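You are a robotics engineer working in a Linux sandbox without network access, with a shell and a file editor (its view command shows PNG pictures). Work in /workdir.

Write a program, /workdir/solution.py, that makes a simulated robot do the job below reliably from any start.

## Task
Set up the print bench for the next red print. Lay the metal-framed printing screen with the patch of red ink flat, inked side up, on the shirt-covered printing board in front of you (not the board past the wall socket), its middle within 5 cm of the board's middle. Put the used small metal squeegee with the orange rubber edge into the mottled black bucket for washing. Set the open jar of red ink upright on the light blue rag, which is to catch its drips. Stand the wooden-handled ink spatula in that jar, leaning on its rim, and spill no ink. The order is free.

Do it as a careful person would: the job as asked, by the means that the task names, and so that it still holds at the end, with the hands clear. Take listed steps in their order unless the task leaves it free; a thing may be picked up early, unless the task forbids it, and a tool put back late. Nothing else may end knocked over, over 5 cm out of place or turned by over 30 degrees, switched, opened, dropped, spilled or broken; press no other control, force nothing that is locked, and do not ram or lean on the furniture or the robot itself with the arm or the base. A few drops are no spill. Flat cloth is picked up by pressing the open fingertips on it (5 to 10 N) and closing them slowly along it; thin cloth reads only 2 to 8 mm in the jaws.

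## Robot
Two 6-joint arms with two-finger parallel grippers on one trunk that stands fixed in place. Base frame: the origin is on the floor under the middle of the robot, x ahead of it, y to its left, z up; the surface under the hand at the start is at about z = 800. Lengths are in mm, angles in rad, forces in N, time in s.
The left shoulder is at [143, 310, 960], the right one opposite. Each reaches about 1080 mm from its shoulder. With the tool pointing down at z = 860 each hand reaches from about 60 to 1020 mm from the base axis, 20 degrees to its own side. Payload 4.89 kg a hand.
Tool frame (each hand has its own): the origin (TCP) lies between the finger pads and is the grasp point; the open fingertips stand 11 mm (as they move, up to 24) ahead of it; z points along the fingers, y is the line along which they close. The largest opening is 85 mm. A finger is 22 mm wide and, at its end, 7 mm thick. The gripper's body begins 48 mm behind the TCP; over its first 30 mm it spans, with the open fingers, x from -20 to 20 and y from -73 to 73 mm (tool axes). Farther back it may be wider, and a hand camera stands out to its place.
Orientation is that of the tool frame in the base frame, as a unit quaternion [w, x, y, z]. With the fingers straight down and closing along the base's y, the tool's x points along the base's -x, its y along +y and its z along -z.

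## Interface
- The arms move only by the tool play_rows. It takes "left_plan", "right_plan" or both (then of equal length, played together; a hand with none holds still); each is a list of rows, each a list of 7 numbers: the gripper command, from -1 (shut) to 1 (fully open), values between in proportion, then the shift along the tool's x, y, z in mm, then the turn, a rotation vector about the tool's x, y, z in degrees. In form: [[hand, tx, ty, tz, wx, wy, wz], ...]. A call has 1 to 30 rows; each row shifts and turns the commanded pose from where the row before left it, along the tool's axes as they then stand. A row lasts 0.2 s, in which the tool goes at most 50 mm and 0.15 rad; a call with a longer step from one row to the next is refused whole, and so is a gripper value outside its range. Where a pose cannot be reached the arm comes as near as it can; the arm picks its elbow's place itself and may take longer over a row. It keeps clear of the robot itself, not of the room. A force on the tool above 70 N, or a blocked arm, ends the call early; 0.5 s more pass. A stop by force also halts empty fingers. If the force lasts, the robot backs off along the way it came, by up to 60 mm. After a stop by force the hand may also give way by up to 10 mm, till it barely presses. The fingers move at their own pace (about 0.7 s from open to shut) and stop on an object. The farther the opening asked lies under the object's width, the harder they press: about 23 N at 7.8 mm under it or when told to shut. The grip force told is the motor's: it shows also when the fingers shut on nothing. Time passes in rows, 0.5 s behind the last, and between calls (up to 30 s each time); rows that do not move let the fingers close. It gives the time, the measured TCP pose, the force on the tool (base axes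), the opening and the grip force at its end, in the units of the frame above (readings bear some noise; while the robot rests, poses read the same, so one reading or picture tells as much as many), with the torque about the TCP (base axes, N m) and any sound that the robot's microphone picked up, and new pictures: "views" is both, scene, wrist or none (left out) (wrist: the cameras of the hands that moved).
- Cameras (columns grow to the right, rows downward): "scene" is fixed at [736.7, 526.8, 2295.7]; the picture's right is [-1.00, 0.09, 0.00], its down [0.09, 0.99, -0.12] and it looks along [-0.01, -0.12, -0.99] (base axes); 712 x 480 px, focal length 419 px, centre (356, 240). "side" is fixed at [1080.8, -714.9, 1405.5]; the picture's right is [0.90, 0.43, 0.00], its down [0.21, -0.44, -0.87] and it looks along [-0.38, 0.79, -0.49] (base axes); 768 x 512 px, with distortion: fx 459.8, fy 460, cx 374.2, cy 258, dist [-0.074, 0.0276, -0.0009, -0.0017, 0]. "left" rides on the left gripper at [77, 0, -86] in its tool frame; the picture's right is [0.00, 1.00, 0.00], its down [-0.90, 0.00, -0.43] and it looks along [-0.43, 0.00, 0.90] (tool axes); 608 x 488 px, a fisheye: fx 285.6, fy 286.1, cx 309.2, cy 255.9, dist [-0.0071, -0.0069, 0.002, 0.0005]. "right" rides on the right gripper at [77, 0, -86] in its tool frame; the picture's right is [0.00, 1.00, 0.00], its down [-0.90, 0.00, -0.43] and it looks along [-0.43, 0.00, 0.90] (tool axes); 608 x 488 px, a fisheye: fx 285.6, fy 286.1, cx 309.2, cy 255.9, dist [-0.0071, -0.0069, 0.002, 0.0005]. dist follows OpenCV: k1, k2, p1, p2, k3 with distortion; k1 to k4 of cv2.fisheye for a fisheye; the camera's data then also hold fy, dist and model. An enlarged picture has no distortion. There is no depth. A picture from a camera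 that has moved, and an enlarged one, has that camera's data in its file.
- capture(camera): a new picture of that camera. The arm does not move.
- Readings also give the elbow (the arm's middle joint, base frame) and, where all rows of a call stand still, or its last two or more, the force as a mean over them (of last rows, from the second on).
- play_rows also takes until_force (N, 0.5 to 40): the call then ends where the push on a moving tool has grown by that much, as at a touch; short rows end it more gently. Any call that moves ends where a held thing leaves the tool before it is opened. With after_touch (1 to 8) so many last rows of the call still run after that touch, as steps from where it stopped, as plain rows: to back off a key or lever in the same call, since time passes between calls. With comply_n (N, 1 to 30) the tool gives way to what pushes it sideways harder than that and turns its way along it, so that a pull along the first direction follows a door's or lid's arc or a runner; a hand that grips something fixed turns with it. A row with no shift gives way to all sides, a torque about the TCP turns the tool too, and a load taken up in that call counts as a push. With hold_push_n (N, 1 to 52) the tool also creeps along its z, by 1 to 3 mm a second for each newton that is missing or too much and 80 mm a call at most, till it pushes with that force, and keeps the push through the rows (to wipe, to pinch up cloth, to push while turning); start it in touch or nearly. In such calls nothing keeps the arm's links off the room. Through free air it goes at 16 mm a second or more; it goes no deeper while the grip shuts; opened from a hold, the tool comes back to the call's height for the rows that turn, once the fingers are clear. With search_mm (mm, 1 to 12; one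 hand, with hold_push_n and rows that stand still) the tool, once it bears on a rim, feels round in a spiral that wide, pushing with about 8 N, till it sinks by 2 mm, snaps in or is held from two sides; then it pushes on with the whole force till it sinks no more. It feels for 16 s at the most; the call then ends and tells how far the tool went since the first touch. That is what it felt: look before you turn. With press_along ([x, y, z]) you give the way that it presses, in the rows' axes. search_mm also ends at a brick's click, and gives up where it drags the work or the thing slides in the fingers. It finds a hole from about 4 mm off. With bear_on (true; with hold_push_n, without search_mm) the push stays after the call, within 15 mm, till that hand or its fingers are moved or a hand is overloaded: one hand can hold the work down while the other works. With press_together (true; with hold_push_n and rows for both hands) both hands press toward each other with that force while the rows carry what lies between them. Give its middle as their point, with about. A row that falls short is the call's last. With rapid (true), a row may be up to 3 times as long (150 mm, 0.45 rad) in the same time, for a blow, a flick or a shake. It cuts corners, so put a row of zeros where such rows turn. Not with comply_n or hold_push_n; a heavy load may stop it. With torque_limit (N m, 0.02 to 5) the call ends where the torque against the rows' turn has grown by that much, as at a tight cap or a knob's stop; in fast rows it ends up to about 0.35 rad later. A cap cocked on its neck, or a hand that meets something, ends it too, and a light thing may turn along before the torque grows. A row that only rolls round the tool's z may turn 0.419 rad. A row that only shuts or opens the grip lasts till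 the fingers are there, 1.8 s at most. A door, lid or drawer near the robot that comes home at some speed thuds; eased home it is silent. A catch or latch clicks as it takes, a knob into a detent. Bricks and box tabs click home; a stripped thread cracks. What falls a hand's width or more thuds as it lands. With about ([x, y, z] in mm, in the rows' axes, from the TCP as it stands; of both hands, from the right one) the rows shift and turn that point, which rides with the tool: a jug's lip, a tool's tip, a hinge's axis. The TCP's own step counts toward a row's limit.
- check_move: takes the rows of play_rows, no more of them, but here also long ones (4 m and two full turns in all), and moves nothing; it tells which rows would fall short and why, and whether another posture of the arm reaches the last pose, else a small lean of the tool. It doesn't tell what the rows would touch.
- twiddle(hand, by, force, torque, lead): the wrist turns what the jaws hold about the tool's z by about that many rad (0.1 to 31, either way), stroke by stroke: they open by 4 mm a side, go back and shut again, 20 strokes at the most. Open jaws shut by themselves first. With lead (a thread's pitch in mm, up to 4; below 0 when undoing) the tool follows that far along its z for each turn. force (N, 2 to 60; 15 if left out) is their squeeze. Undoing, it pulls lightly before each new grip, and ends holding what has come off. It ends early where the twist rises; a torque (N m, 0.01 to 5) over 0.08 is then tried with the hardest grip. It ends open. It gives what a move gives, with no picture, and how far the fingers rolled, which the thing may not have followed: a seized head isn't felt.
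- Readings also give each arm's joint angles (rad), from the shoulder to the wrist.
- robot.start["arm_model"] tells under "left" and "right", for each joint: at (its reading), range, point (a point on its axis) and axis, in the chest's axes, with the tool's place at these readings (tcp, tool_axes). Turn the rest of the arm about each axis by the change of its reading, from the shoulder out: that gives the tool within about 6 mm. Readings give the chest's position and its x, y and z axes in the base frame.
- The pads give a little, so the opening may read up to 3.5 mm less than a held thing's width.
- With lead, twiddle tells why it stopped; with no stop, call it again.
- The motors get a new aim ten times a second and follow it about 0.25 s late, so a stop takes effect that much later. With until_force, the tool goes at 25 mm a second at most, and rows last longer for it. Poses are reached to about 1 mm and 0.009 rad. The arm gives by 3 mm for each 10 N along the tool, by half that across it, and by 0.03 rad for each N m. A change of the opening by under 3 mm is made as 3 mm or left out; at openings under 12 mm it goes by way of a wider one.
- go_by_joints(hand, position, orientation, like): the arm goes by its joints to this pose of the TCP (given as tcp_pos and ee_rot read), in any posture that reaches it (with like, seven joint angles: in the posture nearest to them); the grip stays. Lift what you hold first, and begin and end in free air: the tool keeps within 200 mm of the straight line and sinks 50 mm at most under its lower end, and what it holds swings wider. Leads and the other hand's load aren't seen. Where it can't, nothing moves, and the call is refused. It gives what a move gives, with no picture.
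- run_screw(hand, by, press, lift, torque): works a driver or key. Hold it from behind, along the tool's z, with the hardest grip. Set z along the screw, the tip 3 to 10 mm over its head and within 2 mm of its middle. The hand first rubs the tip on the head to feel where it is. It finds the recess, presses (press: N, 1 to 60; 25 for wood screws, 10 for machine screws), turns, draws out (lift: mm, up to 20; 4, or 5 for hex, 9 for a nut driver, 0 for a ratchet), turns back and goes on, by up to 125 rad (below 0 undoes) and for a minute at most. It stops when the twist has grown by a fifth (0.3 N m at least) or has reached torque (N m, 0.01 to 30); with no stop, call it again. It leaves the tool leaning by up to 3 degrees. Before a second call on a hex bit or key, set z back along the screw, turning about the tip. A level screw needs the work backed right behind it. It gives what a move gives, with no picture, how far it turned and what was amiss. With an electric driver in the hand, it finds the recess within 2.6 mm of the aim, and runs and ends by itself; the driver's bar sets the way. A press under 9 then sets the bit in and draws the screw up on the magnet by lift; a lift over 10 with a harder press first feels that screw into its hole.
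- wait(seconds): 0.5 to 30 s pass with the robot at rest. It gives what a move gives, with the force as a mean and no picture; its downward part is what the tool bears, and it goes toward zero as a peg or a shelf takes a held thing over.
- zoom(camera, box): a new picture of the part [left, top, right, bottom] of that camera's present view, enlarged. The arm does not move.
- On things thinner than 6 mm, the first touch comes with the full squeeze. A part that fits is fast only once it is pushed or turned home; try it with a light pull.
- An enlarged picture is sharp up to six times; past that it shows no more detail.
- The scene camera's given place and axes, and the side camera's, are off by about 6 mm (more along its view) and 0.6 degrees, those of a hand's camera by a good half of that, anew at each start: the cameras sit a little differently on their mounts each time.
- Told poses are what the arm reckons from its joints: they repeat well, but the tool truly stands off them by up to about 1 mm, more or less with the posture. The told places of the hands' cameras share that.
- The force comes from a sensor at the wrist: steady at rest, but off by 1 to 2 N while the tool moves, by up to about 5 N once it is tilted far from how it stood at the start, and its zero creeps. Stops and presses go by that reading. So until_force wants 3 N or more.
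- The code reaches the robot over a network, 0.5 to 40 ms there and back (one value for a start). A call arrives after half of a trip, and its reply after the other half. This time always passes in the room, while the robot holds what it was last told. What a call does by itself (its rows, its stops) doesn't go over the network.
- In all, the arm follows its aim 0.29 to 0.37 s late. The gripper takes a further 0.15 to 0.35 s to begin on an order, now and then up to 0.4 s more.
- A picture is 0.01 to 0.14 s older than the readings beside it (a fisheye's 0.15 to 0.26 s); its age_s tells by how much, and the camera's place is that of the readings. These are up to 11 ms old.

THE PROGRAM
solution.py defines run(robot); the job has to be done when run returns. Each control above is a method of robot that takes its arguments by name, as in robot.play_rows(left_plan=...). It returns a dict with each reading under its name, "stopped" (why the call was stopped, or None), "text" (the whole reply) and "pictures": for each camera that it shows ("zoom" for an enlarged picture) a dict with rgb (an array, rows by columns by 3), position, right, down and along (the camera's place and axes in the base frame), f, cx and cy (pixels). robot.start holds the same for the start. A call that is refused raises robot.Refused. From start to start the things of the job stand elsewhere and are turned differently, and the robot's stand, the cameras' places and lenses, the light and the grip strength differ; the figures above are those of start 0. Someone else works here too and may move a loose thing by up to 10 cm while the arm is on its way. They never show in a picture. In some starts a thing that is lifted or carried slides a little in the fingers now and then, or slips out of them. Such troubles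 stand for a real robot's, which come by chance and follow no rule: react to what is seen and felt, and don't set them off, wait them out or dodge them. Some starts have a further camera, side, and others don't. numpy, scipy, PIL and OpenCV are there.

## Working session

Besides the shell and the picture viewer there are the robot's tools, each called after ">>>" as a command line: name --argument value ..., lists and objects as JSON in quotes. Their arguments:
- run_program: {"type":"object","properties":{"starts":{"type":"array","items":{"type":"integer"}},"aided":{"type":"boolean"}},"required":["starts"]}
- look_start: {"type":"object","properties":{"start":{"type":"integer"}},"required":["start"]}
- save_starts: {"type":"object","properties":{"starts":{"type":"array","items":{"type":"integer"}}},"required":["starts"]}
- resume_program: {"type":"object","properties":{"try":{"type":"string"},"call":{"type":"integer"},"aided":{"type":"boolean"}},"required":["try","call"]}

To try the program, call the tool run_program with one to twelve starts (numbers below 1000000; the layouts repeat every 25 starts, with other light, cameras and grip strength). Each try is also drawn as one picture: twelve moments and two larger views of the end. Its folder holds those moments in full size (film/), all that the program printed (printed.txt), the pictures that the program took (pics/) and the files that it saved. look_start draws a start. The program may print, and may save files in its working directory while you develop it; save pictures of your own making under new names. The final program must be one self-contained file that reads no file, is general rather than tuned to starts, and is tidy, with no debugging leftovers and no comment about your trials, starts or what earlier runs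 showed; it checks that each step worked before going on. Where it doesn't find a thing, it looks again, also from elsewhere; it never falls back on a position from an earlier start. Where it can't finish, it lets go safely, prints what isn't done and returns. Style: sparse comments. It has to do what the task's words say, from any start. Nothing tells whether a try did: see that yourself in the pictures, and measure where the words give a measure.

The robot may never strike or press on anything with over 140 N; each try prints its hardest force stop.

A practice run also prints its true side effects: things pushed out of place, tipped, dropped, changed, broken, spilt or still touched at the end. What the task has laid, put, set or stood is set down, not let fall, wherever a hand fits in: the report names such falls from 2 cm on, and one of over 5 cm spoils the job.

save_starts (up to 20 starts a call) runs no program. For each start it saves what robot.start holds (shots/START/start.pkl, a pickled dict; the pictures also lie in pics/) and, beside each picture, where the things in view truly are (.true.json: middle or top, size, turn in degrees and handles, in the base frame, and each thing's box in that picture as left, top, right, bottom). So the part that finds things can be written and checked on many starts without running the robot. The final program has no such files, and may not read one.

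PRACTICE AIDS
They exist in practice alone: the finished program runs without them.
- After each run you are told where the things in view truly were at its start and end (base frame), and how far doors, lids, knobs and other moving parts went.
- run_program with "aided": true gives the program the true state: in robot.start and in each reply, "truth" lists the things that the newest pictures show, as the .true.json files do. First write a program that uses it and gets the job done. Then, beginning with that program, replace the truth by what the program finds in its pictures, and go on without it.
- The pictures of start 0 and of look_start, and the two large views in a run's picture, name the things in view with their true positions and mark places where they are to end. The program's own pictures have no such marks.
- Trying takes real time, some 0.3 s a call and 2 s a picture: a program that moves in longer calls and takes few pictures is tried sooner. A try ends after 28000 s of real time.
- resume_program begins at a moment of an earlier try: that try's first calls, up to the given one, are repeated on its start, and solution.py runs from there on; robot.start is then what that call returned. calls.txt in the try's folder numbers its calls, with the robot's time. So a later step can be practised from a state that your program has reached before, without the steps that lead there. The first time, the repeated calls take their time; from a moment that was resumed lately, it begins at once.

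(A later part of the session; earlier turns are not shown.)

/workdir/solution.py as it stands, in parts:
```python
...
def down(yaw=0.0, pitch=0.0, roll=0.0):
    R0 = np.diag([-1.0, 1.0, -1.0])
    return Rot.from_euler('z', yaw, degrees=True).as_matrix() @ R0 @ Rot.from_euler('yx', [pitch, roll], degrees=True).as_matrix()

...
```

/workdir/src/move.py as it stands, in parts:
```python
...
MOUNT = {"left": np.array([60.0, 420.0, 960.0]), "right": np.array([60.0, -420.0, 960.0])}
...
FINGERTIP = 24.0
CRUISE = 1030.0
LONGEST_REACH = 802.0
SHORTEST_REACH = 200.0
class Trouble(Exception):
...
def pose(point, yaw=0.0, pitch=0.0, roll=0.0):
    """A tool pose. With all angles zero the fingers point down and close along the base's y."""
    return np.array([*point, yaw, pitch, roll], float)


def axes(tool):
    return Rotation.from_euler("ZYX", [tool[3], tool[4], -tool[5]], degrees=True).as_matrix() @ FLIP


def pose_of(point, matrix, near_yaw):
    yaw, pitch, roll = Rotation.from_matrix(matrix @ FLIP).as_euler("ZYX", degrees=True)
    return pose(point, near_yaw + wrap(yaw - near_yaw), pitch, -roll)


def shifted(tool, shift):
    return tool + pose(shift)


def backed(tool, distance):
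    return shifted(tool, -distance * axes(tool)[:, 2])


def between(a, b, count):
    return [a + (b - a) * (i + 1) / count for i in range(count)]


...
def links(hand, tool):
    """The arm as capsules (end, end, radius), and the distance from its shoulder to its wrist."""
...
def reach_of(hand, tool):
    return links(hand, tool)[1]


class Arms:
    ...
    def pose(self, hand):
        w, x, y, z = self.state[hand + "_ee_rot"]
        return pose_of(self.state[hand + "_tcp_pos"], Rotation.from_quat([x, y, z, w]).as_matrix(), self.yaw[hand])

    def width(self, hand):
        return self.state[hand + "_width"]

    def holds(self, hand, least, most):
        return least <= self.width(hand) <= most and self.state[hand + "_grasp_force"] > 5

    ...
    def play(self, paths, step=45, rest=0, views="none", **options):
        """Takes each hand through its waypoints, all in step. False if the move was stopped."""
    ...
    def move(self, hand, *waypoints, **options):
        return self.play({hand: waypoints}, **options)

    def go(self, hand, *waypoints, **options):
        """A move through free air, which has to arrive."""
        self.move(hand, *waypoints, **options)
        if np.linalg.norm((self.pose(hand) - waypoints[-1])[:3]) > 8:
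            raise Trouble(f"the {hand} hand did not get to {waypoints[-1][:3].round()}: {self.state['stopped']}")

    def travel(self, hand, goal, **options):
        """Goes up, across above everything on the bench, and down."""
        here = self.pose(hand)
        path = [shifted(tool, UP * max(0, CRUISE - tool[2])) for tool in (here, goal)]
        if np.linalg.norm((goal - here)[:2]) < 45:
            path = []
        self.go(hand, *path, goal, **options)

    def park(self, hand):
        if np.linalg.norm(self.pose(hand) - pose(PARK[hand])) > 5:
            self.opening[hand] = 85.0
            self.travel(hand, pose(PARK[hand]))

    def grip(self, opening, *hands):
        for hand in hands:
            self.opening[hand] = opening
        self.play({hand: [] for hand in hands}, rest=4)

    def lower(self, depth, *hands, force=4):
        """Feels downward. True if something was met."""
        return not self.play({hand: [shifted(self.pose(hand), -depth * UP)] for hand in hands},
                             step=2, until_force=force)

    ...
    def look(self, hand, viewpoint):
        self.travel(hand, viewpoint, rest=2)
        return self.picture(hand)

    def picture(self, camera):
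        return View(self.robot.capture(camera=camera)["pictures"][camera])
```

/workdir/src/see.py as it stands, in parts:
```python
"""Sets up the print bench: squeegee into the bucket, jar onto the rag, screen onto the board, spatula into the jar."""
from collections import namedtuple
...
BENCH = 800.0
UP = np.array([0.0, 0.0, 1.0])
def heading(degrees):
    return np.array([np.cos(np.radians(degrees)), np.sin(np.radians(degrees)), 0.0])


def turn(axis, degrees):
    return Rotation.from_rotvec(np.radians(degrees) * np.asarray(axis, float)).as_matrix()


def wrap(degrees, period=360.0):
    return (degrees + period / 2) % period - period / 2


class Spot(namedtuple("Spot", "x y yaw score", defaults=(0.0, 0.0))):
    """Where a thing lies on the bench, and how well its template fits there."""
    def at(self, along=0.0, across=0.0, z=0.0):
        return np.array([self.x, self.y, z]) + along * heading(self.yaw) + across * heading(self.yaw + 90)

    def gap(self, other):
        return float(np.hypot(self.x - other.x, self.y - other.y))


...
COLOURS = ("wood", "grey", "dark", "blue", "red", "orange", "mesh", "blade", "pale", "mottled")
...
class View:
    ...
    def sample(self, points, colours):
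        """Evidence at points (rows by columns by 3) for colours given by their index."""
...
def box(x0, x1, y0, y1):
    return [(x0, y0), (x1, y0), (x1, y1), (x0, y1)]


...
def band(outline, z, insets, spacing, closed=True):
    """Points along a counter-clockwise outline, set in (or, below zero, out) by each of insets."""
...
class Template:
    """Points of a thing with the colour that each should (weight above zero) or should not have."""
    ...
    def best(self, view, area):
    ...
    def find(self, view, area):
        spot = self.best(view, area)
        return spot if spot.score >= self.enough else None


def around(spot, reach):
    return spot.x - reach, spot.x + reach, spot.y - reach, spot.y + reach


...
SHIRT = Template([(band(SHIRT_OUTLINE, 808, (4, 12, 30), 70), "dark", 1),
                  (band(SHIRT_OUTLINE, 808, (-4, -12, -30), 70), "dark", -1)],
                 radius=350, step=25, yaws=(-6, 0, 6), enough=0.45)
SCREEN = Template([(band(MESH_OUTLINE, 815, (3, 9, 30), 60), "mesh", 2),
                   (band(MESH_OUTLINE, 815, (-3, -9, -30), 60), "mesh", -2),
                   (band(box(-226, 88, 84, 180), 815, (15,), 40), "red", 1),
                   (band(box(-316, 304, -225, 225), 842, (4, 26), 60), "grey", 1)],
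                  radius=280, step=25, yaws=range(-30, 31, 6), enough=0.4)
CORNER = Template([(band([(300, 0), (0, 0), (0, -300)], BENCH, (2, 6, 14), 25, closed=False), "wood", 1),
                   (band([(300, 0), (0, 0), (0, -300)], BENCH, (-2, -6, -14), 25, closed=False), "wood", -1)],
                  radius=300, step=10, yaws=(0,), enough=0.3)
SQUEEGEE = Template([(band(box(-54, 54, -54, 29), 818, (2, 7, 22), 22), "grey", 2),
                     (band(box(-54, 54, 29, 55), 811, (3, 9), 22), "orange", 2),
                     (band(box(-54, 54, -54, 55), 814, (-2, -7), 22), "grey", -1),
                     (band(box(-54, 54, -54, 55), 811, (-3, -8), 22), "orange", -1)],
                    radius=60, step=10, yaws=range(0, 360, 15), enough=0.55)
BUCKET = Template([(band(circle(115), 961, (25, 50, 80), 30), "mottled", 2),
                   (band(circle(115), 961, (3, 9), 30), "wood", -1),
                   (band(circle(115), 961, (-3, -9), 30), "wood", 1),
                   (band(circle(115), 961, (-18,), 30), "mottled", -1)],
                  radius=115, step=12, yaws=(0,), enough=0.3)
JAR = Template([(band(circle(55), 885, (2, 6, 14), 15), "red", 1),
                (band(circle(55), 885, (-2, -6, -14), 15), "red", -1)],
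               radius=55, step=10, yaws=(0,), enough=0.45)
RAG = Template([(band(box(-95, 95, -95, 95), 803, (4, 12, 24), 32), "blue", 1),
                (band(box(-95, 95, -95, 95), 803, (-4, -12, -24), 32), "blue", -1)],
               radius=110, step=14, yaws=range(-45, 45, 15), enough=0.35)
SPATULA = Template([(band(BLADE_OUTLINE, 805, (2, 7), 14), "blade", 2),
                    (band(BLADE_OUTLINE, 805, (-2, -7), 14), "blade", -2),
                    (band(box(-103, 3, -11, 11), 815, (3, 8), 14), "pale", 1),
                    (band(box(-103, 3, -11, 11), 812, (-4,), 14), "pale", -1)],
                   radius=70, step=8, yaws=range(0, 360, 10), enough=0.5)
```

View /workdir/dev/m1.png

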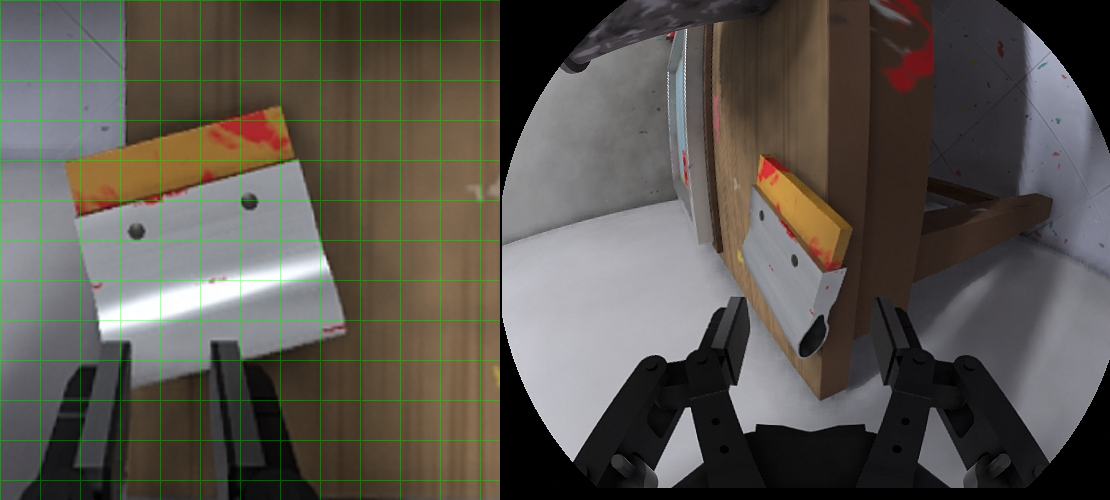

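```bash
cd /workdir; cat > src/jobs.py <<'EOF'


# ---------------------------------------------------------------- the job

BUCKET_RADIUS, BUCKET_RIM, BUCKET_FLOOR = 116.0, 961.0, 807.0
SHOULDER_SWEEP = 224.0
JAR_RADIUS, JAR_RIM, JAR_FLOOR, JAR_TAPER = 54.0, 885.0, 804.0, 5.5
PLATE_TOP = 818.0
BAR_ACROSS, BAR_HEIGHT, BAR_PITCH, SCREEN_MASS_CENTRE = 210.0, 842.5, -30.0, -6.0

# For each thing: its name, the hand that looks at it, and that hand's pose relative to it.
THINGS = {
    SHIRT: ("the printing board", "left", pose((-250, 40, 1120), pitch=-15)),
    SCREEN: ("the screen", "left", pose((-150, -50, 1130), pitch=-10)),
    BUCKET: ("the bucket", "left", pose((70, 0, 1190))),
    SQUEEGEE: ("the squeegee", "left", pose((0, -35, 1030), yaw=90)),
    JAR: ("the jar", "right", pose((40, 0, 1050))),
    RAG: ("the rag", "right", pose((40, 0, 1050))),
    SPATULA: ("the spatula", "right", pose((70, 0, 1030))),
}


class Bench:
    def __init__(self, robot):
        self.arms = Arms(robot)
        self.known = {}
        self.scene = self.view = self.board = self.corner = None

    # ---- finding things

    def survey(self):
        self.overview()
        shirt = self.locate(SHIRT)
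        self.board = Spot(shirt.x, shirt.y)
        self.corner = Spot(shirt.x - 625, shirt.y + 908)

    def overview(self):
        for hand in MOUNT:
            self.arms.park(hand)
        self.scene = self.arms.picture("scene")

    def areas(self, thing):
        """Where to look for a thing: first where it belongs, then on the whole bench within reach."""
        if thing is SHIRT:
            return [(700, 1200, -450, 500)]
        if thing is SCREEN:
            return [(self.board.x - 150, self.board.x + 100, self.board.y - 150, self.corner.y - 150)]
        low, high = {"left": (self.board.y + 50, self.corner.y), "right": (self.board.y - 550, self.board.y + 300)}[
            THINGS[thing][1]]
        return [(self.corner.x, self.board.x - 320, low, high), (self.corner.x, self.board.x + 50, low - 150, high)]

    def viewpoint(self, thing, spot):
        _, hand, offset = THINGS[thing]
        tool = shifted(offset, spot.at())
        if self.corner:
            tool[1] = min(tool[1], self.corner.y - 110)
        outward = (tool[:3] - MOUNT[hand]) * (1, 1, 0)
        outward /= np.linalg.norm(outward)
        while reach_of(hand, tool) > LONGEST_REACH - 10:
            tool = shifted(tool, -10 * outward)
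        while reach_of(hand, tool) < SHORTEST_REACH + 100:
            tool = shifted(tool, 10 * outward)
        return tool

    def guesses(self, thing):
        hand = THINGS[thing][1]
        if thing in self.known:
            yield self.known[thing]
            self.overview()
        for area in self.areas(thing):
            yield thing.best(self.scene, area)
        for area in self.areas(thing):
            for y in np.linspace(area[2] + 150, area[3] - 200, 3):
                tool = self.viewpoint(BUCKET if hand == "left" else RAG, Spot((area[0] + area[1]) / 2 - 50, y))
                spot = thing.best(self.arms.look(hand, tool), area)
                if spot.score > 0.7 * thing.enough:
                    yield spot

    def see(self, thing, guess):
        """Looks from above a guessed place, and follows the thing till it is seen from close by."""
        for _ in range(3):
            self.view = self.arms.look(THINGS[thing][1], self.viewpoint(thing, guess))
            spot = thing.best(self.view, around(guess, 150))
            if spot.gap(guess) < 50 and spot.score >= thing.enough:
                self.known[thing] = spot
                print('SEE', THINGS[thing][0], np.round(spot, 2))
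                return spot
            print('MISS', THINGS[thing][0], np.round(guess, 2), np.round(spot, 2))
            if spot.gap(guess) < 20 or spot.score < 0.6 * thing.enough:
                break
            guess = spot
        return None

    def locate(self, thing):
        for guess in self.guesses(thing):
            spot = self.see(thing, guess)
            if spot:
                return spot
        raise Trouble(THINGS[thing][0] + " was not found")

    def clearance(self, hand, path):
        """The least room that the arm has from the bucket and the side wall along a path."""
        room = np.inf
        bucket = self.known.get(BUCKET)
        for tool in [path[0]] + [tool for a, b in zip(path, path[1:]) for tool in between(a, b, 5)]:
            for a, b, radius in links(hand, tool)[0]:
                points = np.linspace(a, b, 16)
                room = min(room, self.corner.y - points[:, 1].max() - radius)
                if bucket:
                    beside = np.hypot(*(points[:, :2] - bucket[:2]).T) - BUCKET_RADIUS
                    gaps = np.hypot(np.maximum(beside, 0), np.maximum(points[:, 2] - BUCKET_RIM, 0))
                    room = min(room, gaps.min() - radius)
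        return room

    def roomiest(self, hand, paths):
        """The first of the paths that leaves the arm enough room, or else the one that leaves most."""
        path = max(paths, key=lambda path: min(self.clearance(hand, path), 18))
        if self.clearance(hand, path) < 0:
            raise Trouble(f"there is no room for the {hand} hand")
        return path

    def drag(self, path):
        """Presses the shut fingertips on a thing where the path begins and takes it along."""
        arms = self.arms
        arms.opening["left"] = 0.0
        arms.travel("left", shifted(path[0], 30 * UP))
        arms.go("left", shifted(path[0], 9 * UP), step=15)
        if arms.lower(18, "left"):
            sunk = (arms.pose("left") - path[0])[2] * UP
            if abs(sunk[2]) < 7:
                arms.move("left", rest=3, hold_push_n=11)
                arms.move("left", *[shifted(tool, sunk) for tool in path[1:]], step=10, rest=1, hold_push_n=11)
        arms.go("left", shifted(arms.pose("left"), 40 * UP), step=20)

    # ---- squeegee

    def free_shoulder(self):
        """A bucket that the left shoulder would brush on its way to the squeegee is eased a little off."""
        bucket = self.locate(BUCKET)
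        outward = (bucket.at() - MOUNT["left"]) * (1, 1, 0)
        short = SHOULDER_SWEEP + BUCKET_RADIUS + 10 - np.linalg.norm(outward)
        if short > 0:
            start = pose(bucket.at(z=BUCKET_FLOOR + FINGERTIP) + (30, 0, 0))
            self.drag([start, shifted(start, min(short + 5, 42) * outward / np.linalg.norm(outward))])
            self.locate(BUCKET)

    def find_squeegee(self):
        self.arms.opening["left"] = 85.0
        squeegee = self.locate(SQUEEGEE)
        self.corner = CORNER.find(self.view, around(self.corner, 30)) or self.corner
        print('corner', np.round(self.corner, 2))
        return squeegee

    def slide_squeegee(self, squeegee, stops, swing):
        """Drags the squeegee's middle through the stops while turning it by swing degrees."""
        route = np.array([squeegee.at(), *stops])
        lengths = np.cumsum([0, *np.linalg.norm(np.diff(route, axis=0), axis=1)])
        shares = lengths / lengths[-1]
        tips = [point + 4 * heading(squeegee.yaw + 90 + swing * share) + PLATE_TOP * UP
                for point, share in zip(route, shares)]
        yaws = (90, 125, 55, 160, 20)
        upright = [[backed(pose(tip, yaw + 1.15 * swing * (share - 0.5)), FINGERTIP) for tip, share in zip(tips, shares)]
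                   for yaw in yaws]
        leaning = [[backed(pose_of(tip, turn(heading(way), 15) @ axes(pose(tip, yaw)), yaw), FINGERTIP + 2)
                    for tip in (tips[0], tips[0] + route[1] - route[0])]
                   for way in range(0, 360, 45) for yaw in yaws]
        self.drag(self.roomiest("left", upright + leaning))

    def bring_to_edge(self):
        """The squeegee is too wide for the jaws, so one end is brought over the bench's edge."""
        for _ in range(9):
            squeegee = self.find_squeegee()
            lane = self.corner.y - 92
            swing = wrap(-squeegee.yaw, 180)
            inland = squeegee.x - self.corner.x
            middle = np.array([self.corner.x + 100, lane - 15, 0])
            if abs(swing) < 12 and abs(squeegee.y - lane) < 15 and 16 < inland < 27:
                return squeegee
            if abs(swing) < 20:
                self.slide_squeegee(squeegee, [np.array([self.corner.x + 21, lane, 0])], swing)
            elif squeegee.y > lane:
                self.slide_squeegee(squeegee, [middle + (80, 0, 0)], 0)
            elif np.linalg.norm(middle - squeegee.at()) < 1.6 * abs(swing):
                self.slide_squeegee(squeegee, [middle + (85, 0, 0), middle], swing)
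            else:
                self.slide_squeegee(squeegee, [middle], swing)
        raise Trouble("the squeegee could not be brought to the edge")

    def pick_squeegee(self, squeegee):
        arms = self.arms
        upper_tip = squeegee.at(across=4, z=PLATE_TOP) - 22 * heading(wrap(squeegee.yaw, 180))
        grasp = backed(pose(upper_tip, 90, roll=60), 22)
        grasp = shifted(grasp, 16 * axes(grasp)[:, 1])
        arms.opening["left"] = 60.0
        arms.go("left", pose((self.corner.x + 10, grasp[1], 930), 90, roll=30), backed(grasp, 45), step=30)
        if arms.move("left", grasp, step=9, until_force=7):
            arms.grip(0, "left")
            if arms.holds("left", 12, 45):
                arms.move("left", shifted(grasp, 65 * UP), step=10)
                if arms.holds("left", 12, 28):
                    return True
        arms.grip(60, "left")
        arms.go("left", backed(arms.pose("left"), 45), pose((self.corner.x + 10, grasp[1], 930), 90, roll=30), step=20)
        return False

    def stand_in_bucket(self):
        arms = self.arms
        lane = arms.pose("left")[1]
        bucket = self.known[BUCKET]
        path = [pose((self.corner.x + 90, lane, 930), 90, roll=35), pose((self.corner.x + 150, lane - 15, 1120), 90)]
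        for _ in range(3):
            if not arms.move("left", *path, pose(bucket.at(z=1120), 90), step=30, rest=2):
                return
            seen = BUCKET.best(arms.picture("left"), around(bucket, 150))
            print('bucket', np.round(seen, 2), arms.width('left'))
            if seen.score < 0.7 * BUCKET.enough:
                raise Trouble("the bucket is no longer there")
            path, moved, bucket = [], seen.gap(bucket), seen
            self.known[BUCKET] = bucket
            if moved < 25:
                break
        if arms.holds("left", 12, 28) and arms.move("left", pose(bucket.at(z=960), 90), step=25):
            arms.lower(85, "left", force=3)
        print('touch', arms.pose('left').round(), arms.width('left'))
        arms.grip(arms.width("left") + 10, "left")
        arms.go("left", shifted(arms.pose("left"), 60 * UP), step=12)

    def squeegee_done(self):
        self.arms.opening["left"] = 85.0
        bucket = self.locate(BUCKET)
        x, y = np.mgrid[-110:111:2, -110:111:2]
        inside = np.stack([bucket.x + x, bucket.y + y, np.full(x.shape, BUCKET_RIM)], -1)[np.hypot(x, y) < 105][None]
        rubber = self.view.sample(inside, COLOURS.index("orange")) > 0
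        print('rubber', rubber.sum())
        return rubber.sum() >= 12

    def squeegee_step(self):
        self.arms.park("right")
        self.free_shoulder()
        if self.pick_squeegee(self.bring_to_edge()):
            self.stand_in_bucket()

    # ---- jar

    def jar_grasp(self, spot):
        return pose(spot.at(z=JAR_RIM - 5) - (0, JAR_RADIUS - 0.5, 0), roll=-JAR_TAPER)

    def still_there(self, thing, hand, spot):
        """A last look before the fingers go down."""
        seen = thing.best(self.arms.picture(hand), around(spot, 120))
        print('last', np.round(seen, 2))
        if seen.score > 0.5 * thing.enough:
            self.known[thing] = seen
        return seen.gap(spot) < 9

    def jar_done(self):
        self.arms.opening["right"] = 85.0
        rag = self.locate(RAG)
        jar = JAR.find(self.view, around(rag, 60))
        if jar:
            self.known[JAR] = jar
        print('jar on rag', jar and np.round(jar, 2))
        return bool(jar) and jar.gap(rag) < 30

    def jar_step(self):
        arms = self.arms
        arms.park("left")
        rag = self.known.get(RAG) or self.locate(RAG)
        jar = self.locate(JAR)
        grasp = self.jar_grasp(jar)
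        arms.opening["right"] = 32.0
        arms.travel("right", backed(grasp, 60), rest=2)
        if not self.still_there(JAR, "right", jar):
            return
        arms.go("right", backed(grasp, 40), step=15)
        if arms.move("right", grasp, step=8, until_force=5):
            arms.grip(0, "right")
            if arms.holds("right", 1.2, 12):
                lift = 30 if jar.gap(rag) > 250 else 20
                if arms.move("right", shifted(grasp, lift * UP), step=6):
                    arms.move("right", shifted(self.jar_grasp(rag), lift * UP), step=18, rest=1)
                if arms.holds("right", 1.2, 12):
                    arms.lower(lift + 8, "right")
                    self.known[JAR] = rag
                print('jar down', arms.pose('right').round(), arms.width('right'), arms.state['stopped'])
            arms.grip(24, "right")
        arms.go("right", backed(arms.pose("right"), 60), step=15)

    # ---- screen

    def screen_goal(self):
        # A little short of the middle, so that the frame's pins clear the hinge block.
        return Spot(self.board.x - 14, self.board.y)

    def bar_grasp(self, screen, along, side, lift=0.0):
        return pose(screen.at(along, side * BAR_ACROSS, BAR_HEIGHT + lift), screen.yaw, BAR_PITCH)

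    def take_bars(self, grasps):
        arms = self.arms
        for hand, grasp in grasps.items():
            arms.opening[hand] = 62.0
            arms.travel(hand, shifted(grasp, 38 * UP))
        if arms.play({hand: [grasp] for hand, grasp in grasps.items()}, step=8, until_force=7):
            arms.grip(0, *grasps)
        return all(arms.holds(hand, 25, 35) for hand in grasps)

    def leave_bars(self, *hands):
        arms = self.arms
        holding = [hand for hand in hands if arms.holds(hand, 25, 40)]
        if holding and min(arms.pose(hand)[2] for hand in holding) > BAR_HEIGHT + 2:
            arms.lower(36, *holding, force=6)
        print('bars', [(arms.pose(hand)[:3].round(), arms.width(hand)) for hand in hands])
        arms.play({hand: [shifted(arms.pose(hand), 0 * UP)] for hand in hands})
        arms.grip(58, *hands)
        arms.play({hand: [shifted(arms.pose(hand), 60 * UP)] for hand in hands}, step=20)

    def slide_screen(self, screen):
        """One hand raises the near side and draws the screen along its battens, into the other's reach."""
        arms = self.arms
        goal = Spot(self.screen_goal().x, self.board.y + 225)
        along = SCREEN_MASS_CENTRE - 15

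        def raised(spot):
            tool = self.bar_grasp(spot, along, -1, 22)
            return pose_of(tool[:3], turn(heading(spot.yaw), -2.9) @ axes(tool), spot.yaw)

        if self.take_bars({"left": self.bar_grasp(screen, along, -1)}):
            if arms.move("left", raised(screen), step=7) and arms.move("left", raised(goal), step=25):
                arms.move("left", self.bar_grasp(goal, along, -1, 10), step=6)
            bar = arms.pose("left")
            self.known[SCREEN] = Spot(bar[0] - along, bar[1] + BAR_ACROSS)
        self.leave_bars("left")

    def carry_screen(self, screen):
        """Both hands carry the screen, on a line through its centre of mass."""
        arms, goal = self.arms, self.screen_goal()

        def grasps(spot, skew, lift=0.0):
            return {"left": self.bar_grasp(spot, SCREEN_MASS_CENTRE + skew, 1, lift),
                    "right": self.bar_grasp(spot, SCREEN_MASS_CENTRE - skew, -1, lift)}

        def stretch(skew):
            return max(reach_of(hand, tool) for spot in (screen, goal) for hand, tool in grasps(spot, skew).items())

        skew = min(range(0, 150, 5), key=lambda skew: max(stretch(skew), LONGEST_REACH - 20))
        print('skew', skew, stretch(skew))
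        if self.take_bars(grasps(screen, skew)):
            if arms.play({hand: [tool] for hand, tool in grasps(screen, skew, 23).items()}, step=7):
                arms.play({hand: [tool] for hand, tool in grasps(goal, skew, 23).items()}, step=22, rest=1)
            self.known[SCREEN] = Spot(*(arms.pose("left") + arms.pose("right"))[:2] / 2)
        self.leave_bars("left", "right")

    def screen_done(self):
        self.arms.park("right")
        self.arms.opening["left"] = 85.0
        screen = self.locate(SCREEN)
        return screen.gap(self.screen_goal()) < 20 and abs(screen.yaw) < 8

    def screen_step(self):
        screen = self.known[SCREEN]
        if screen.y > self.board.y + 245:
            self.slide_screen(screen)
        else:
            self.carry_screen(screen)

    # ---- spatula

    def spatula_done(self):
        self.arms.park("left")
        self.arms.opening["right"] = 85.0
        jar = self.locate(JAR)
        leaning = LEANING_SPATULA.best(self.view, around(jar, 0))
        print('leaning', np.round(leaning, 2))
        return leaning.score >= LEANING_SPATULA.enough and leaning.gap(jar) < 25

    def pick_spatula(self):
        """Returns where the blade's tip is in the tool's frame, and the tool's pitch when the spatula lies level."""
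        arms = self.arms
        spatula = self.locate(SPATULA)
        yaw = 30 + wrap(spatula.yaw - 30)
        for pitch in (0, 10, 20, 25):
            grasp = backed(pose(spatula.at(-55, z=BENCH + 2.5 + 11 * np.sin(np.radians(pitch))), yaw, pitch), FINGERTIP)
            if reach_of("right", grasp) > SHORTEST_REACH:
                break
        arms.opening["right"] = 48.0
        arms.travel("right", backed(grasp, 85), rest=2)
        if not self.still_there(SPATULA, "right", spatula):
            return None
        arms.go("right", backed(grasp, 25), step=20)
        if arms.move("right", grasp, step=6, until_force=5):
            arms.grip(0, "right")
            if arms.holds("right", 13, 27):
                return axes(grasp).T @ (spatula.at(103, z=BENCH + 3) - arms.pose("right")[:3]), pitch
            arms.grip(48, "right")
        arms.go("right", backed(arms.pose("right"), 60), step=20)
        return None

    def dip_path(self, jar, tip, pitch):
        """The blade goes in steeply and stops short of the far wall, with the handle just off the rim."""
        for yaw in (-40, -10, -70, 20, -100, 60):
            path = []
            for height in (JAR_RIM + 20, JAR_FLOOR + 12):
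                tool = pose(jar.at(z=height) + 26 * heading(yaw), yaw, pitch + 47)
                path.append(shifted(tool, -axes(tool) @ tip))
            handle_end = Spot(*(jar.at() - 115 * heading(yaw))[:2])
            clear = BUCKET not in self.known or handle_end.gap(self.known[BUCKET]) > BUCKET_RADIUS + 30
            if clear and all(reach_of("right", tool) < LONGEST_REACH - 10 for tool in path):
                return path
        raise Trouble("the jar cannot be reached with the spatula")

    def spatula_step(self):
        arms = self.arms
        held = self.pick_spatula()
        if not held:
            return
        tip, pitch = held
        here = arms.pose("right")
        inland = max(0, self.corner.x + 100 - here[0])
        over = self.viewpoint(JAR, self.known[JAR])
        over[1:5] = over[1], 1010, 0, pitch
        path = [shifted(here, 12 * UP), shifted(here, (inland, 0, 110)), over]
        if not arms.move("right", *path, step=25, rest=2):
            return
        jar = JAR.best(arms.picture("right"), around(self.known[JAR], 130))
        print('jar', np.round(jar, 2), arms.width('right'))
        if jar.score < 0.6 * JAR.enough:
            raise Trouble("the jar is no longer there")
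        self.known[JAR] = jar
        above, inside = self.dip_path(jar, tip, pitch)
        if not (arms.move("right", shifted(above, 15 * UP), above, step=25) and arms.move("right", inside, step=12, until_force=4)):
            print('dip stopped', arms.state['stopped'])
        if arms.holds("right", 13, 27):
            arms.lower(16, "right", force=3)
        print('dipped', (arms.pose('right') - inside).round(), arms.width('right'))
        arms.grip(42, "right")
        arms.go("right", backed(arms.pose("right"), 50), step=12)

    # ---- the whole

    def let_go(self):
        """Sets down what a hand still holds and draws both hands up."""
        arms = self.arms
        for hand in MOUNT:
            if arms.holds(hand, 1.2, 45):
                arms.lower(arms.pose(hand)[2] - BENCH - 20, hand)
                arms.grip(arms.width(hand) + 20, hand)
        for hand in MOUNT:
            if arms.pose(hand)[2] < CRUISE - 5:
                arms.move(hand, backed(arms.pose(hand), 50), step=20)

    def work(self, done, step, tries):
        for _ in range(tries):
            try:
                if done():
                    return True
                step()
            except (Trouble, self.arms.robot.Refused) as trouble:
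                print("Trouble:", trouble)
                self.let_go()
        return False


def run(robot):
    bench = Bench(robot)
    jobs = [("the squeegee is not in the bucket", bench.squeegee_done, bench.squeegee_step, 6),
            ("the jar is not on the rag", bench.jar_done, bench.jar_step, 8),
            ("the screen is not on the board", bench.screen_done, bench.screen_step, 12),
            ("the spatula is not in the jar", bench.spatula_done, bench.spatula_step, 7)]
    bench.survey()
    left = [lack for lack, done, step, tries in jobs if not bench.work(done, step, tries)]
    for hand in MOUNT:
        bench.arms.park(hand)
    print("Not done: " + "; ".join(left) if left else "The bench is set up.")
EOF
cat >> src/see.py <<'EOF'


def leaning(points):
    """Points of a lying spatula, as it stands when it leans in a jar whose middle is the origin."""
    return (np.array(points) - (103, 0, 803)) @ turn((0, 1, 0), 43).T + (35, 0, 805)


LEANING_SPATULA = Template([(leaning(band(box(-103, 3, -11, 11), 815, (3, 8), 10)), "pale", 1),
                            (leaning(band(box(-103, -35, -11, 11), 812, (-5,), 10)), "pale", -1),
                            (leaning(band(box(-25, 3, -11, 11), 815, (4,), 8)), "red", -1),
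                            (leaning(band(box(-103, 3, -11, 11), 815, (5,), 10)), "blue", -1)],
                           radius=70, step=8, yaws=range(0, 360, 10), enough=0.5)
EOF
cat > dev/build.sh <<'EOF'
cd /workdir; cat src/see.py src/move.py src/jobs.py $@ > solution.py; python -c "import solution"
EOF
sh dev/build.sh
```

```text
(no output)
```

>>> run_program --starts '[32,40]'

```text
start 32: the program ran to its end; ended at 330 s after 135 calls; force stops 0; side effects: none; picture: runs/014_start32/film.png
truly, at the start (base frame, mm): inking screen middle [981.0, 780.0, 827.0], turned -90.0 degrees; left platen top [978.0, 140.0, 812.0], turned -90.0 degrees; small squeegee middle [427.0, 815.0, 810.0], turned 12.0 degrees; small bucket middle [500.0, 470.0, 880.0], turned -90.0 degrees; red ink jar middle [500.0, 10.0, 843.0], turned -90.0 degrees; wiping rag middle [500.0, 211.0, 802.0], its own corners [[395.0, 298.0, 800.0], [410.0, 107.0, 800.0], [601.0, 126.0, 800.0], [585.0, 315.0, 800.0]], 96% lying open; ink spatula middle [413.0, -100.0, 808.0], turned 0.0 degrees; red jar top [500.0, 10.0, 804.0], turned -90.0 degrees
truly, at the end (base frame, mm): inking screen middle [976.0, 141.0, 829.0], turned -90.0 degrees; left platen top [978.0, 140.0, 812.0], turned -90.0 degrees; small squeegee middle [506.0, 452.0, 859.0], turned 41.0 degrees; small bucket middle [500.0, 470.0, 880.0], turned -90.0 degrees; red ink jar middle [496.0, 210.0, 843.0], turned -87.0 degrees; wiping rag middle [500.0, 212.0, 801.0], its own corners [[394.0, 301.0, 800.0], [409.0, 106.0, 800.0], [602.0, 125.0, 800.0], [587.0, 318.0, 800.0]], 98% lying open; ink spatula middle [413.0, -100.0, 808.0], turned 0.0 degrees; red jar top [495.0, 210.0, 805.0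], turned -87.0 degrees
e-01]
MISS the squeegee [4.283e+02 8.132e+02 1.509e+01 7.900e-01] [ 3.777e+02  9.463e+02 -1.337e+01  6.200e-01]
SEE the squeegee [ 3.768e+02  9.503e+02 -1.299e+01  7.400e-01]
corner [3.5100e+02 1.0459e+03 0.0000e+00 7.1000e-01]
SEE the squeegee [ 3.753e+02  9.514e+02 -1.128e+01  7.400e-01]
corner [3.5140e+02 1.0453e+03 0.0000e+00 7.5000e-01]
bucket [505.8  462.14   0.     0.61] 16.0
touch [507. 462. 924.  90.  -0.  -0.] 16.0
SEE the bucket [502.32 476.9    0.     0.68]
rubber 31
SEE the rag [496.52 210.9    5.05   0.93]
jar on rag None
SEE the jar [497.4   10.5    0.     0.97]
last [494.9    8.6    0.     0.83]
jar down [496. 157. 880.   0.   0.  -5.] 5.6 stopped in row 12 (right hand): the force on the tool changed by as much as was asked; the commanded pose now lies on the row's line, as far along as the tool got
SEE the rag [497.02 212.8    4.03   0.89]
jar on rag [493.02 210.7    0.     1.  ]
SEE the screen [9.7375e+02 7.8225e+02 1.2000e-01 7.8000e-01]
bars [(array([940., 155., 854.]), 30.1)]
SEE the screen [9.602e+02 3.670e+02 9.200e-01 7.500e-01]
skew 100 788.6434269104438
Trouble: the right hand did not get to [858. 155. 880.]: None
SEE the screen [9.612e+02 3.670e+02 3.600e-01 7.500e-01]
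skew 100 790.2757804960283
Trouble: the left hand did not get to [1054.  578.  880.]: None
SEE the screen [9.597e+02 3.670e+02 8.200e-01 7.500e-01]
skew 100 788.2010712139555
Trouble: the right hand did not get to [857. 156. 880.]: None
SEE the screen [9.597e+02 3.680e+02 8.800e-01 7.500e-01]
skew 100 788.8805664402781
Trouble: the right hand did not get to [857. 156. 880.]: None
SEE the screen [9.597e+02 3.670e+02 7.700e-01 7.500e-01]
skew 100 788.1742912495853
Trouble: the right hand did not get to [857. 156. 880.]: None
SEE the screen [9.607e+02 3.670e+02 5.600e-01 7.500e-01]
skew 100 789.0351659949456
Trouble: the right hand did not get to [857. 156. 880.]: None
SEE the screen [9.597e+02 3.670e+02 9.700e-01 7.400e-01]
skew 100 788.283314283256
Trouble: the right hand did not get to [857. 155. 880.]: None
SEE the screen [9.597e+02 3.680e+02 7.700e-01 7.500e-01]
skew 100 788.819393987413
Trouble: the right hand did not get to [857. 157. 880.]: None
SEE the screen [9.597e+02 3.670e+02 9.700e-01 7.500e-01]
skew 100 788.283314283256
bars [(array([1059.,  350.,  861.]), 30.1), (array([858., -71., 867.]), 30.1)]
SEE the screen [9.683e+02 1.434e+02 5.800e-01 7.700e-01]
SEE the jar [493.02 210.7    0.     1.  ]
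leaning [488.22 187.1   70.98   0.52]
The bench is set up.

start 40: the program ran to its end; ended at 600 s after 316 calls; force stops 0; side effects: none; picture: runs/014_start40/film.png
truly, at the start (base frame, mm): inking screen middle [881.0, 630.0, 827.0], turned -90.0 degrees; left platen top [878.0, -10.0, 812.0], turned -90.0 degrees; small squeegee middle [434.0, 704.0, 810.0], turned -150.0 degrees; small bucket middle [347.0, 310.0, 880.0], turned -177.0 degrees; red ink jar middle [446.0, -130.0, 843.0], turned 57.0 degrees; wiping rag middle [400.0, 61.0, 802.0], its own corners [[295.0, 148.0, 800.0], [310.0, -43.0, 800.0], [501.0, -24.0, 800.0], [485.0, 165.0, 800.0]], 96% lying open; ink spatula middle [313.0, -250.0, 808.0], turned 0.0 degrees; red jar top [446.0, -130.0, 804.0], turned 57.0 degrees
truly, at the end (base frame, mm): inking screen middle [864.0, -15.0, 829.0], turned -90.0 degrees; left platen top [878.0, -10.0, 812.0], turned -90.0 degrees; small squeegee middle [402.0, 304.0, 859.0], turned -8.0 degrees; small bucket middle [388.0, 297.0, 880.0], turned -177.0 degrees; red ink jar middle [397.0, 61.0, 843.0], turned 59.0 degrees; wiping rag middle [400.0, 61.0, 801.0], its own corners [[294.0, 151.0, 800.0], [309.0, -44.0, 800.0], [502.0, -25.0, 800.0], [487.0, 168.0, 800.0]], 99% lying open; ink spatula middle [375.0, 84.0, 878.0], turned -45.0 degrees; red jar top [397.0, 61.0, 805.0], turned 59.0 degrees
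01] [7.0865e+02 8.2055e+02 1.7857e+02 4.6000e-01]
MISS the squeegee [7.0865e+02 8.2055e+02 1.7857e+02 4.6000e-01] [7.1015e+02 8.1905e+02 1.7923e+02 4.6000e-01]
MISS the squeegee [7.1315e+02 8.0575e+02 1.7943e+02 4.6000e-01] [7.1025e+02 8.1965e+02 1.7963e+02 4.6000e-01]
Trouble: the squeegee was not found
SEE the bucket [397.13 300.07   0.     0.59]
rubber 10
SEE the bucket [396.65 303.55   0.     0.56]
MISS the squeegee [277.65 811.85 178.86   0.82] [ 3.9515e+02  9.4535e+02 -9.4400e+01  3.2000e-01]
MISS the squeegee [ 4.6815e+02  2.9825e+02 -1.0023e+02  1.6000e-01] [ 3.4295e+02  3.7435e+02 -3.7840e+01  3.4000e-01]
MISS the squeegee [ 3.4295e+02  3.7435e+02 -3.7840e+01  3.4000e-01] [ 3.8255e+02  2.9875e+02 -1.6920e+02  3.4000e-01]
MISS the squeegee [ 3.8255e+02  2.9875e+02 -1.6920e+02  3.4000e-01] [ 3.8095e+02  3.2575e+02 -1.0443e+02  3.2000e-01]
MISS the squeegee [ 7.0505e+02  8.1785e+02 -1.7905e+02  4.5000e-01] [7.1045e+02 8.1885e+02 1.7894e+02 4.7000e-01]
MISS the squeegee [9.2775e+02 8.4725e+02 1.7742e+02 4.0000e-01] [9.1915e+02 8.4875e+02 1.7962e+02 4.6000e-01]
MISS the squeegee [9.2965e+02 8.3725e+02 1.6796e+02 4.6000e-01] [9.2005e+02 8.4875e+02 1.7905e+02 4.5000e-01]
MISS the squeegee [7.1275e+02 8.0575e+02 1.7972e+02 4.7000e-01] [7.1025e+02 8.1975e+02 1.7963e+02 4.6000e-01]
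Trouble: the squeegee was not found
SEE the rag [396.85  59.79   5.05   0.83]
jar on rag None
SEE the jar [ 444.25 -131.85    0.      1.  ]
last [ 440.75 -135.35    0.      0.86]
jar down [398.   6. 881.  -0.  -0.  -6.] 6.0 stopped in row 13 (right hand): the force on the tool changed by as much as was asked; the commanded pose now lies on the row's line, as far along as the tool got
SEE the rag [399.45  59.45   5.05   0.87]
jar on rag [396.95  57.35   0.     1.  ]
SEE the screen [ 8.8225e+02  6.2600e+02 -8.2000e-01  7.7000e-01]
bars [(array([846.,  -0., 852.]), 30.0)]
SEE the screen [ 8.6845e+02  2.0595e+02 -3.7000e-01  7.1000e-01]
skew 0 699.6342010791833
bars [(array([858., 195., 844.]), 30.0), (array([ 858., -226.,  844.]), 30.0)]
SEE the screen [ 8.644e+02 -1.835e+01 -3.100e-01  7.100e-01]
SEE the jar [396.95  57.35   0.     1.  ]
leaning [374.95  63.75  -3.78   0.5 ]
SEE the spatula [ 311.81 -252.21    0.      0.84]
last [ 3.1413e+02 -2.5173e+02 -2.6000e-01  6.8000e-01]
jar [396.15  58.15   0.     0.86] 22.0
dipped [ -0.  -0. -11.   0.   0.  -0.] 22.0
SEE the jar [396.15  59.65   0.     0.91]
leaning [380.63  53.65 -65.32   0.67]
Not done: the squeegee is not in the bucket
```

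```bash
cd /workdir; head -22 runs/014_start32/printed.txt | cut -c1-150; echo ....; head -30 runs/014_start40/printed.txt | cut -c1-150; sed -n 60,135p runs/014_start32/calls.txt | tr '\n' ';'; ls runs/014_start32/pics | grep png | tr '\n' ' '; ls runs/014_start40/pics | grep png | head -20 | tr '\n' ' '
```

```text
SEE the printing board [ 9.760e+02  1.395e+02 -6.000e-02  6.000e-01]
SEE the bucket [501.6  477.26   0.     0.67]
rubber 0
SEE the bucket [501.6  475.46   0.     0.69]
SEE the squeegee [4.283e+02 8.132e+02 1.509e+01 7.900e-01]
corner [3.514e+02 1.044e+03 0.000e+00 7.800e-01]
MISS the squeegee [4.283e+02 8.132e+02 1.509e+01 7.900e-01] [ 3.777e+02  9.463e+02 -1.337e+01  6.200e-01]
SEE the squeegee [ 3.768e+02  9.503e+02 -1.299e+01  7.400e-01]
corner [3.5100e+02 1.0459e+03 0.0000e+00 7.1000e-01]
SEE the squeegee [ 3.753e+02  9.514e+02 -1.128e+01  7.400e-01]
corner [3.5140e+02 1.0453e+03 0.0000e+00 7.5000e-01]
bucket [505.8  462.14   0.     0.61] 16.0
touch [507. 462. 924.  90.  -0.  -0.] 16.0
SEE the bucket [502.32 476.9    0.     0.68]
rubber 31
SEE the rag [496.52 210.9    5.05   0.93]
jar on rag None
SEE the jar [497.4   10.5    0.     0.97]
last [494.9    8.6    0.     0.83]
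jar down [496. 157. 880.   0.   0.  -5.] 5.6 stopped in row 12 (right hand): the force on the tool changed by as much as was asked; the commanded pose
SEE the rag [497.02 212.8    4.03   0.89]
jar on rag [493.02 210.7    0.     1.  ]
....
SEE the printing board [ 8.8125e+02 -1.5250e+01  2.0000e-02  6.0000e-01]
SEE the bucket [364.25 313.75   0.     0.55]
rubber 0
SEE the bucket [360.05 308.23   0.     0.53]
SEE the bucket [393.05 296.95   0.     0.6 ]
MISS the squeegee [ 3.5775e+02  5.6665e+02 -1.5535e+02  1.6000e-01] [ 435.25  702.25 -149.9     0.72]
SEE the squeegee [ 438.15  705.15 -150.68    0.89]
corner [2.5665e+02 9.0485e+02 0.0000e+00 7.8000e-01]
MISS the squeegee [ 438.15  705.15 -150.68    0.89] [3.6175e+02 8.0405e+02 1.7407e+02 7.7000e-01]
SEE the squeegee [356.75 801.95 176.56   0.88]
corner [255.65 903.85   0.     0.97]
MISS the squeegee [356.75 801.95 176.56   0.88] [2.8325e+02 8.1345e+02 1.7638e+02 7.9000e-01]
SEE the squeegee [283.25 812.85 175.98   0.82]
corner [2.5525e+02 9.0285e+02 0.0000e+00 7.7000e-01]
SEE the squeegee [277.65 811.85 178.86   0.82]
corner [2.5565e+02 9.0245e+02 0.0000e+00 7.7000e-01]
bucket [393.53 300.55   0.     0.42] 16.0
touch [393. 300. 911.  90.   0.   0.] 16.0
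SEE the bucket [391.73 298.03   0.     0.57]
rubber 0
SEE the bucket [391.01 300.55   0.     0.58]
MISS the squeegee [277.65 811.85 178.86   0.82] [ 4.0225e+02  9.8625e+02 -1.0356e+02  3.2000e-01]
MISS the squeegee [ 4.5775e+02  2.9235e+02 -1.0634e+02  1.6000e-01] [ 3.3875e+02  3.7835e+02 -3.6210e+01  3.1000e-01]
MISS the squeegee [ 7.0185e+02  8.1825e+02 -1.7962e+02  4.5000e-01] [7.1045e+02 8.1865e+02 1.7924e+02 4.6000e-01]
MISS the squeegee [9.2875e+02 8.4725e+02 1.7704e+02 4.0000e-01] [ 8.7835e+02  8.4825e+02 -1.8000e+02  4.6000e-01]
MISS the squeegee [ 8.7835e+02  8.4825e+02 -1.8000e+02  4.6000e-01] [9.1995e+02 8.4865e+02 1.7905e+02 4.5000e-01]
MISS the squeegee [9.1995e+02 8.4865e+02 1.7905e+02 4.5000e-01] [ 9.1805e+02  8.4865e+02 -1.8000e+02  4.6000e-01]
MISS the squeegee [9.2925e+02 8.3725e+02 1.6739e+02 4.6000e-01] [ 8.7825e+02  8.4835e+02 -1.7962e+02  4.6000e-01]
MISS the squeegee [ 8.7825e+02  8.4835e+02 -1.7962e+02  4.6000e-01] [9.1965e+02 8.4875e+02 1.7962e+02 4.6000e-01]
MISS the squeegee [9.1965e+02 8.4875e+02 1.7962e+02 4.6000e-01] [9.2015e+02 8.4835e+02 1.7905e+02 4.6000e-01]
60 117.1 s play_rows;61 117.1 s capture;62 120.7 s play_rows;63 123.0 s play_rows;64 125.3 s play_rows;65 126.9 s play_rows;66 131.1 s play_rows;67 132.2 s play_rows;68 133.5 s play_rows;69 134.4 s play_rows;70 136.9 s play_rows;71 138.3 s play_rows;72 141.4 s play_rows;73 141.4 s capture;74 145.4 s play_rows;75 150.4 s play_rows;76 151.7 s play_rows;77 157.8 s play_rows;78 161.3 s play_rows;79 161.3 s capture;80 164.6 s play_rows;81 168.4 s play_rows;82 168.4 s capture;83 172.5 s play_rows;84 177.4 s play_rows;85 178.8 s play_rows;86 184.1 s play_rows;87 187.6 s play_rows;88 187.6 s capture;89 191.7 s play_rows;90 196.4 s play_rows;91 197.7 s play_rows;92 202.8 s play_rows;93 206.4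 s play_rows;94 206.4 s capture;95 210.6 s play_rows;96 215.6 s play_rows;97 216.9 s play_rows;98 222.0 s play_rows;99 225.5 s play_rows;100 225.5 s capture;101 229.7 s play_rows;102 234.7 s play_rows;103 236.0 s play_rows;104 241.1 s play_rows;105 244.7 s play_rows;106 244.7 s capture;107 248.9 s play_rows;108 254.1 s play_rows;109 255.4 s play_rows;110 260.5 s play_rows;111 264.0 s play_rows;112 264.0 s capture;113 268.2 s play_rows;114 273.4 s play_rows;115 274.7 s play_rows;116 279.4 s play_rows;117 282.9 s play_rows;118 283.0 s capture;119 287.0 s play_rows;120 293.5 s play_rows;121 295.7 s play_rows;122 298.0 s play_rows;123 299.5 s play_rows;124 302.6 s play_rows;125 304.2 s play_rows;126 305.5 s play_rows;127 308.0 s play_rows;128 309.3 s play_rows;129 313.6 s play_rows;130 317.4 s play_rows;131 317.4 s capture;132 321.0 s play_rows;133 325.5 s play_rows;134 325.5 s capture;135 329.7 s play_rows;000_left.png 000_right.png 000_scene.png 000_side.png 003_scene.png 005_left.png 008_left.png 010_left.png 013_left.png 023_left.png 026_left.png 035_left.png 044_left.png 052_left.png 054_right.png 058_right.png 061_right.png 074_right.png 078_left.png 093_left.png 101_left.png 104_left.png 112_left.png 119_left.png 127_left.png 134_left.png 142_left.png 149_left.png 164_left.png 167_right.png 000_left.png 000_right.png 000_scene.png 000_side.png 003_scene.png 005_left.png 008_left.png 010_left.png 020_left.png 023_left.png 025_left.png 035_left.png 038_left.png 048_left.png 050_left.png 060_left.png 069_left.png 079_left.png 081_left.png 083_left.png 
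```

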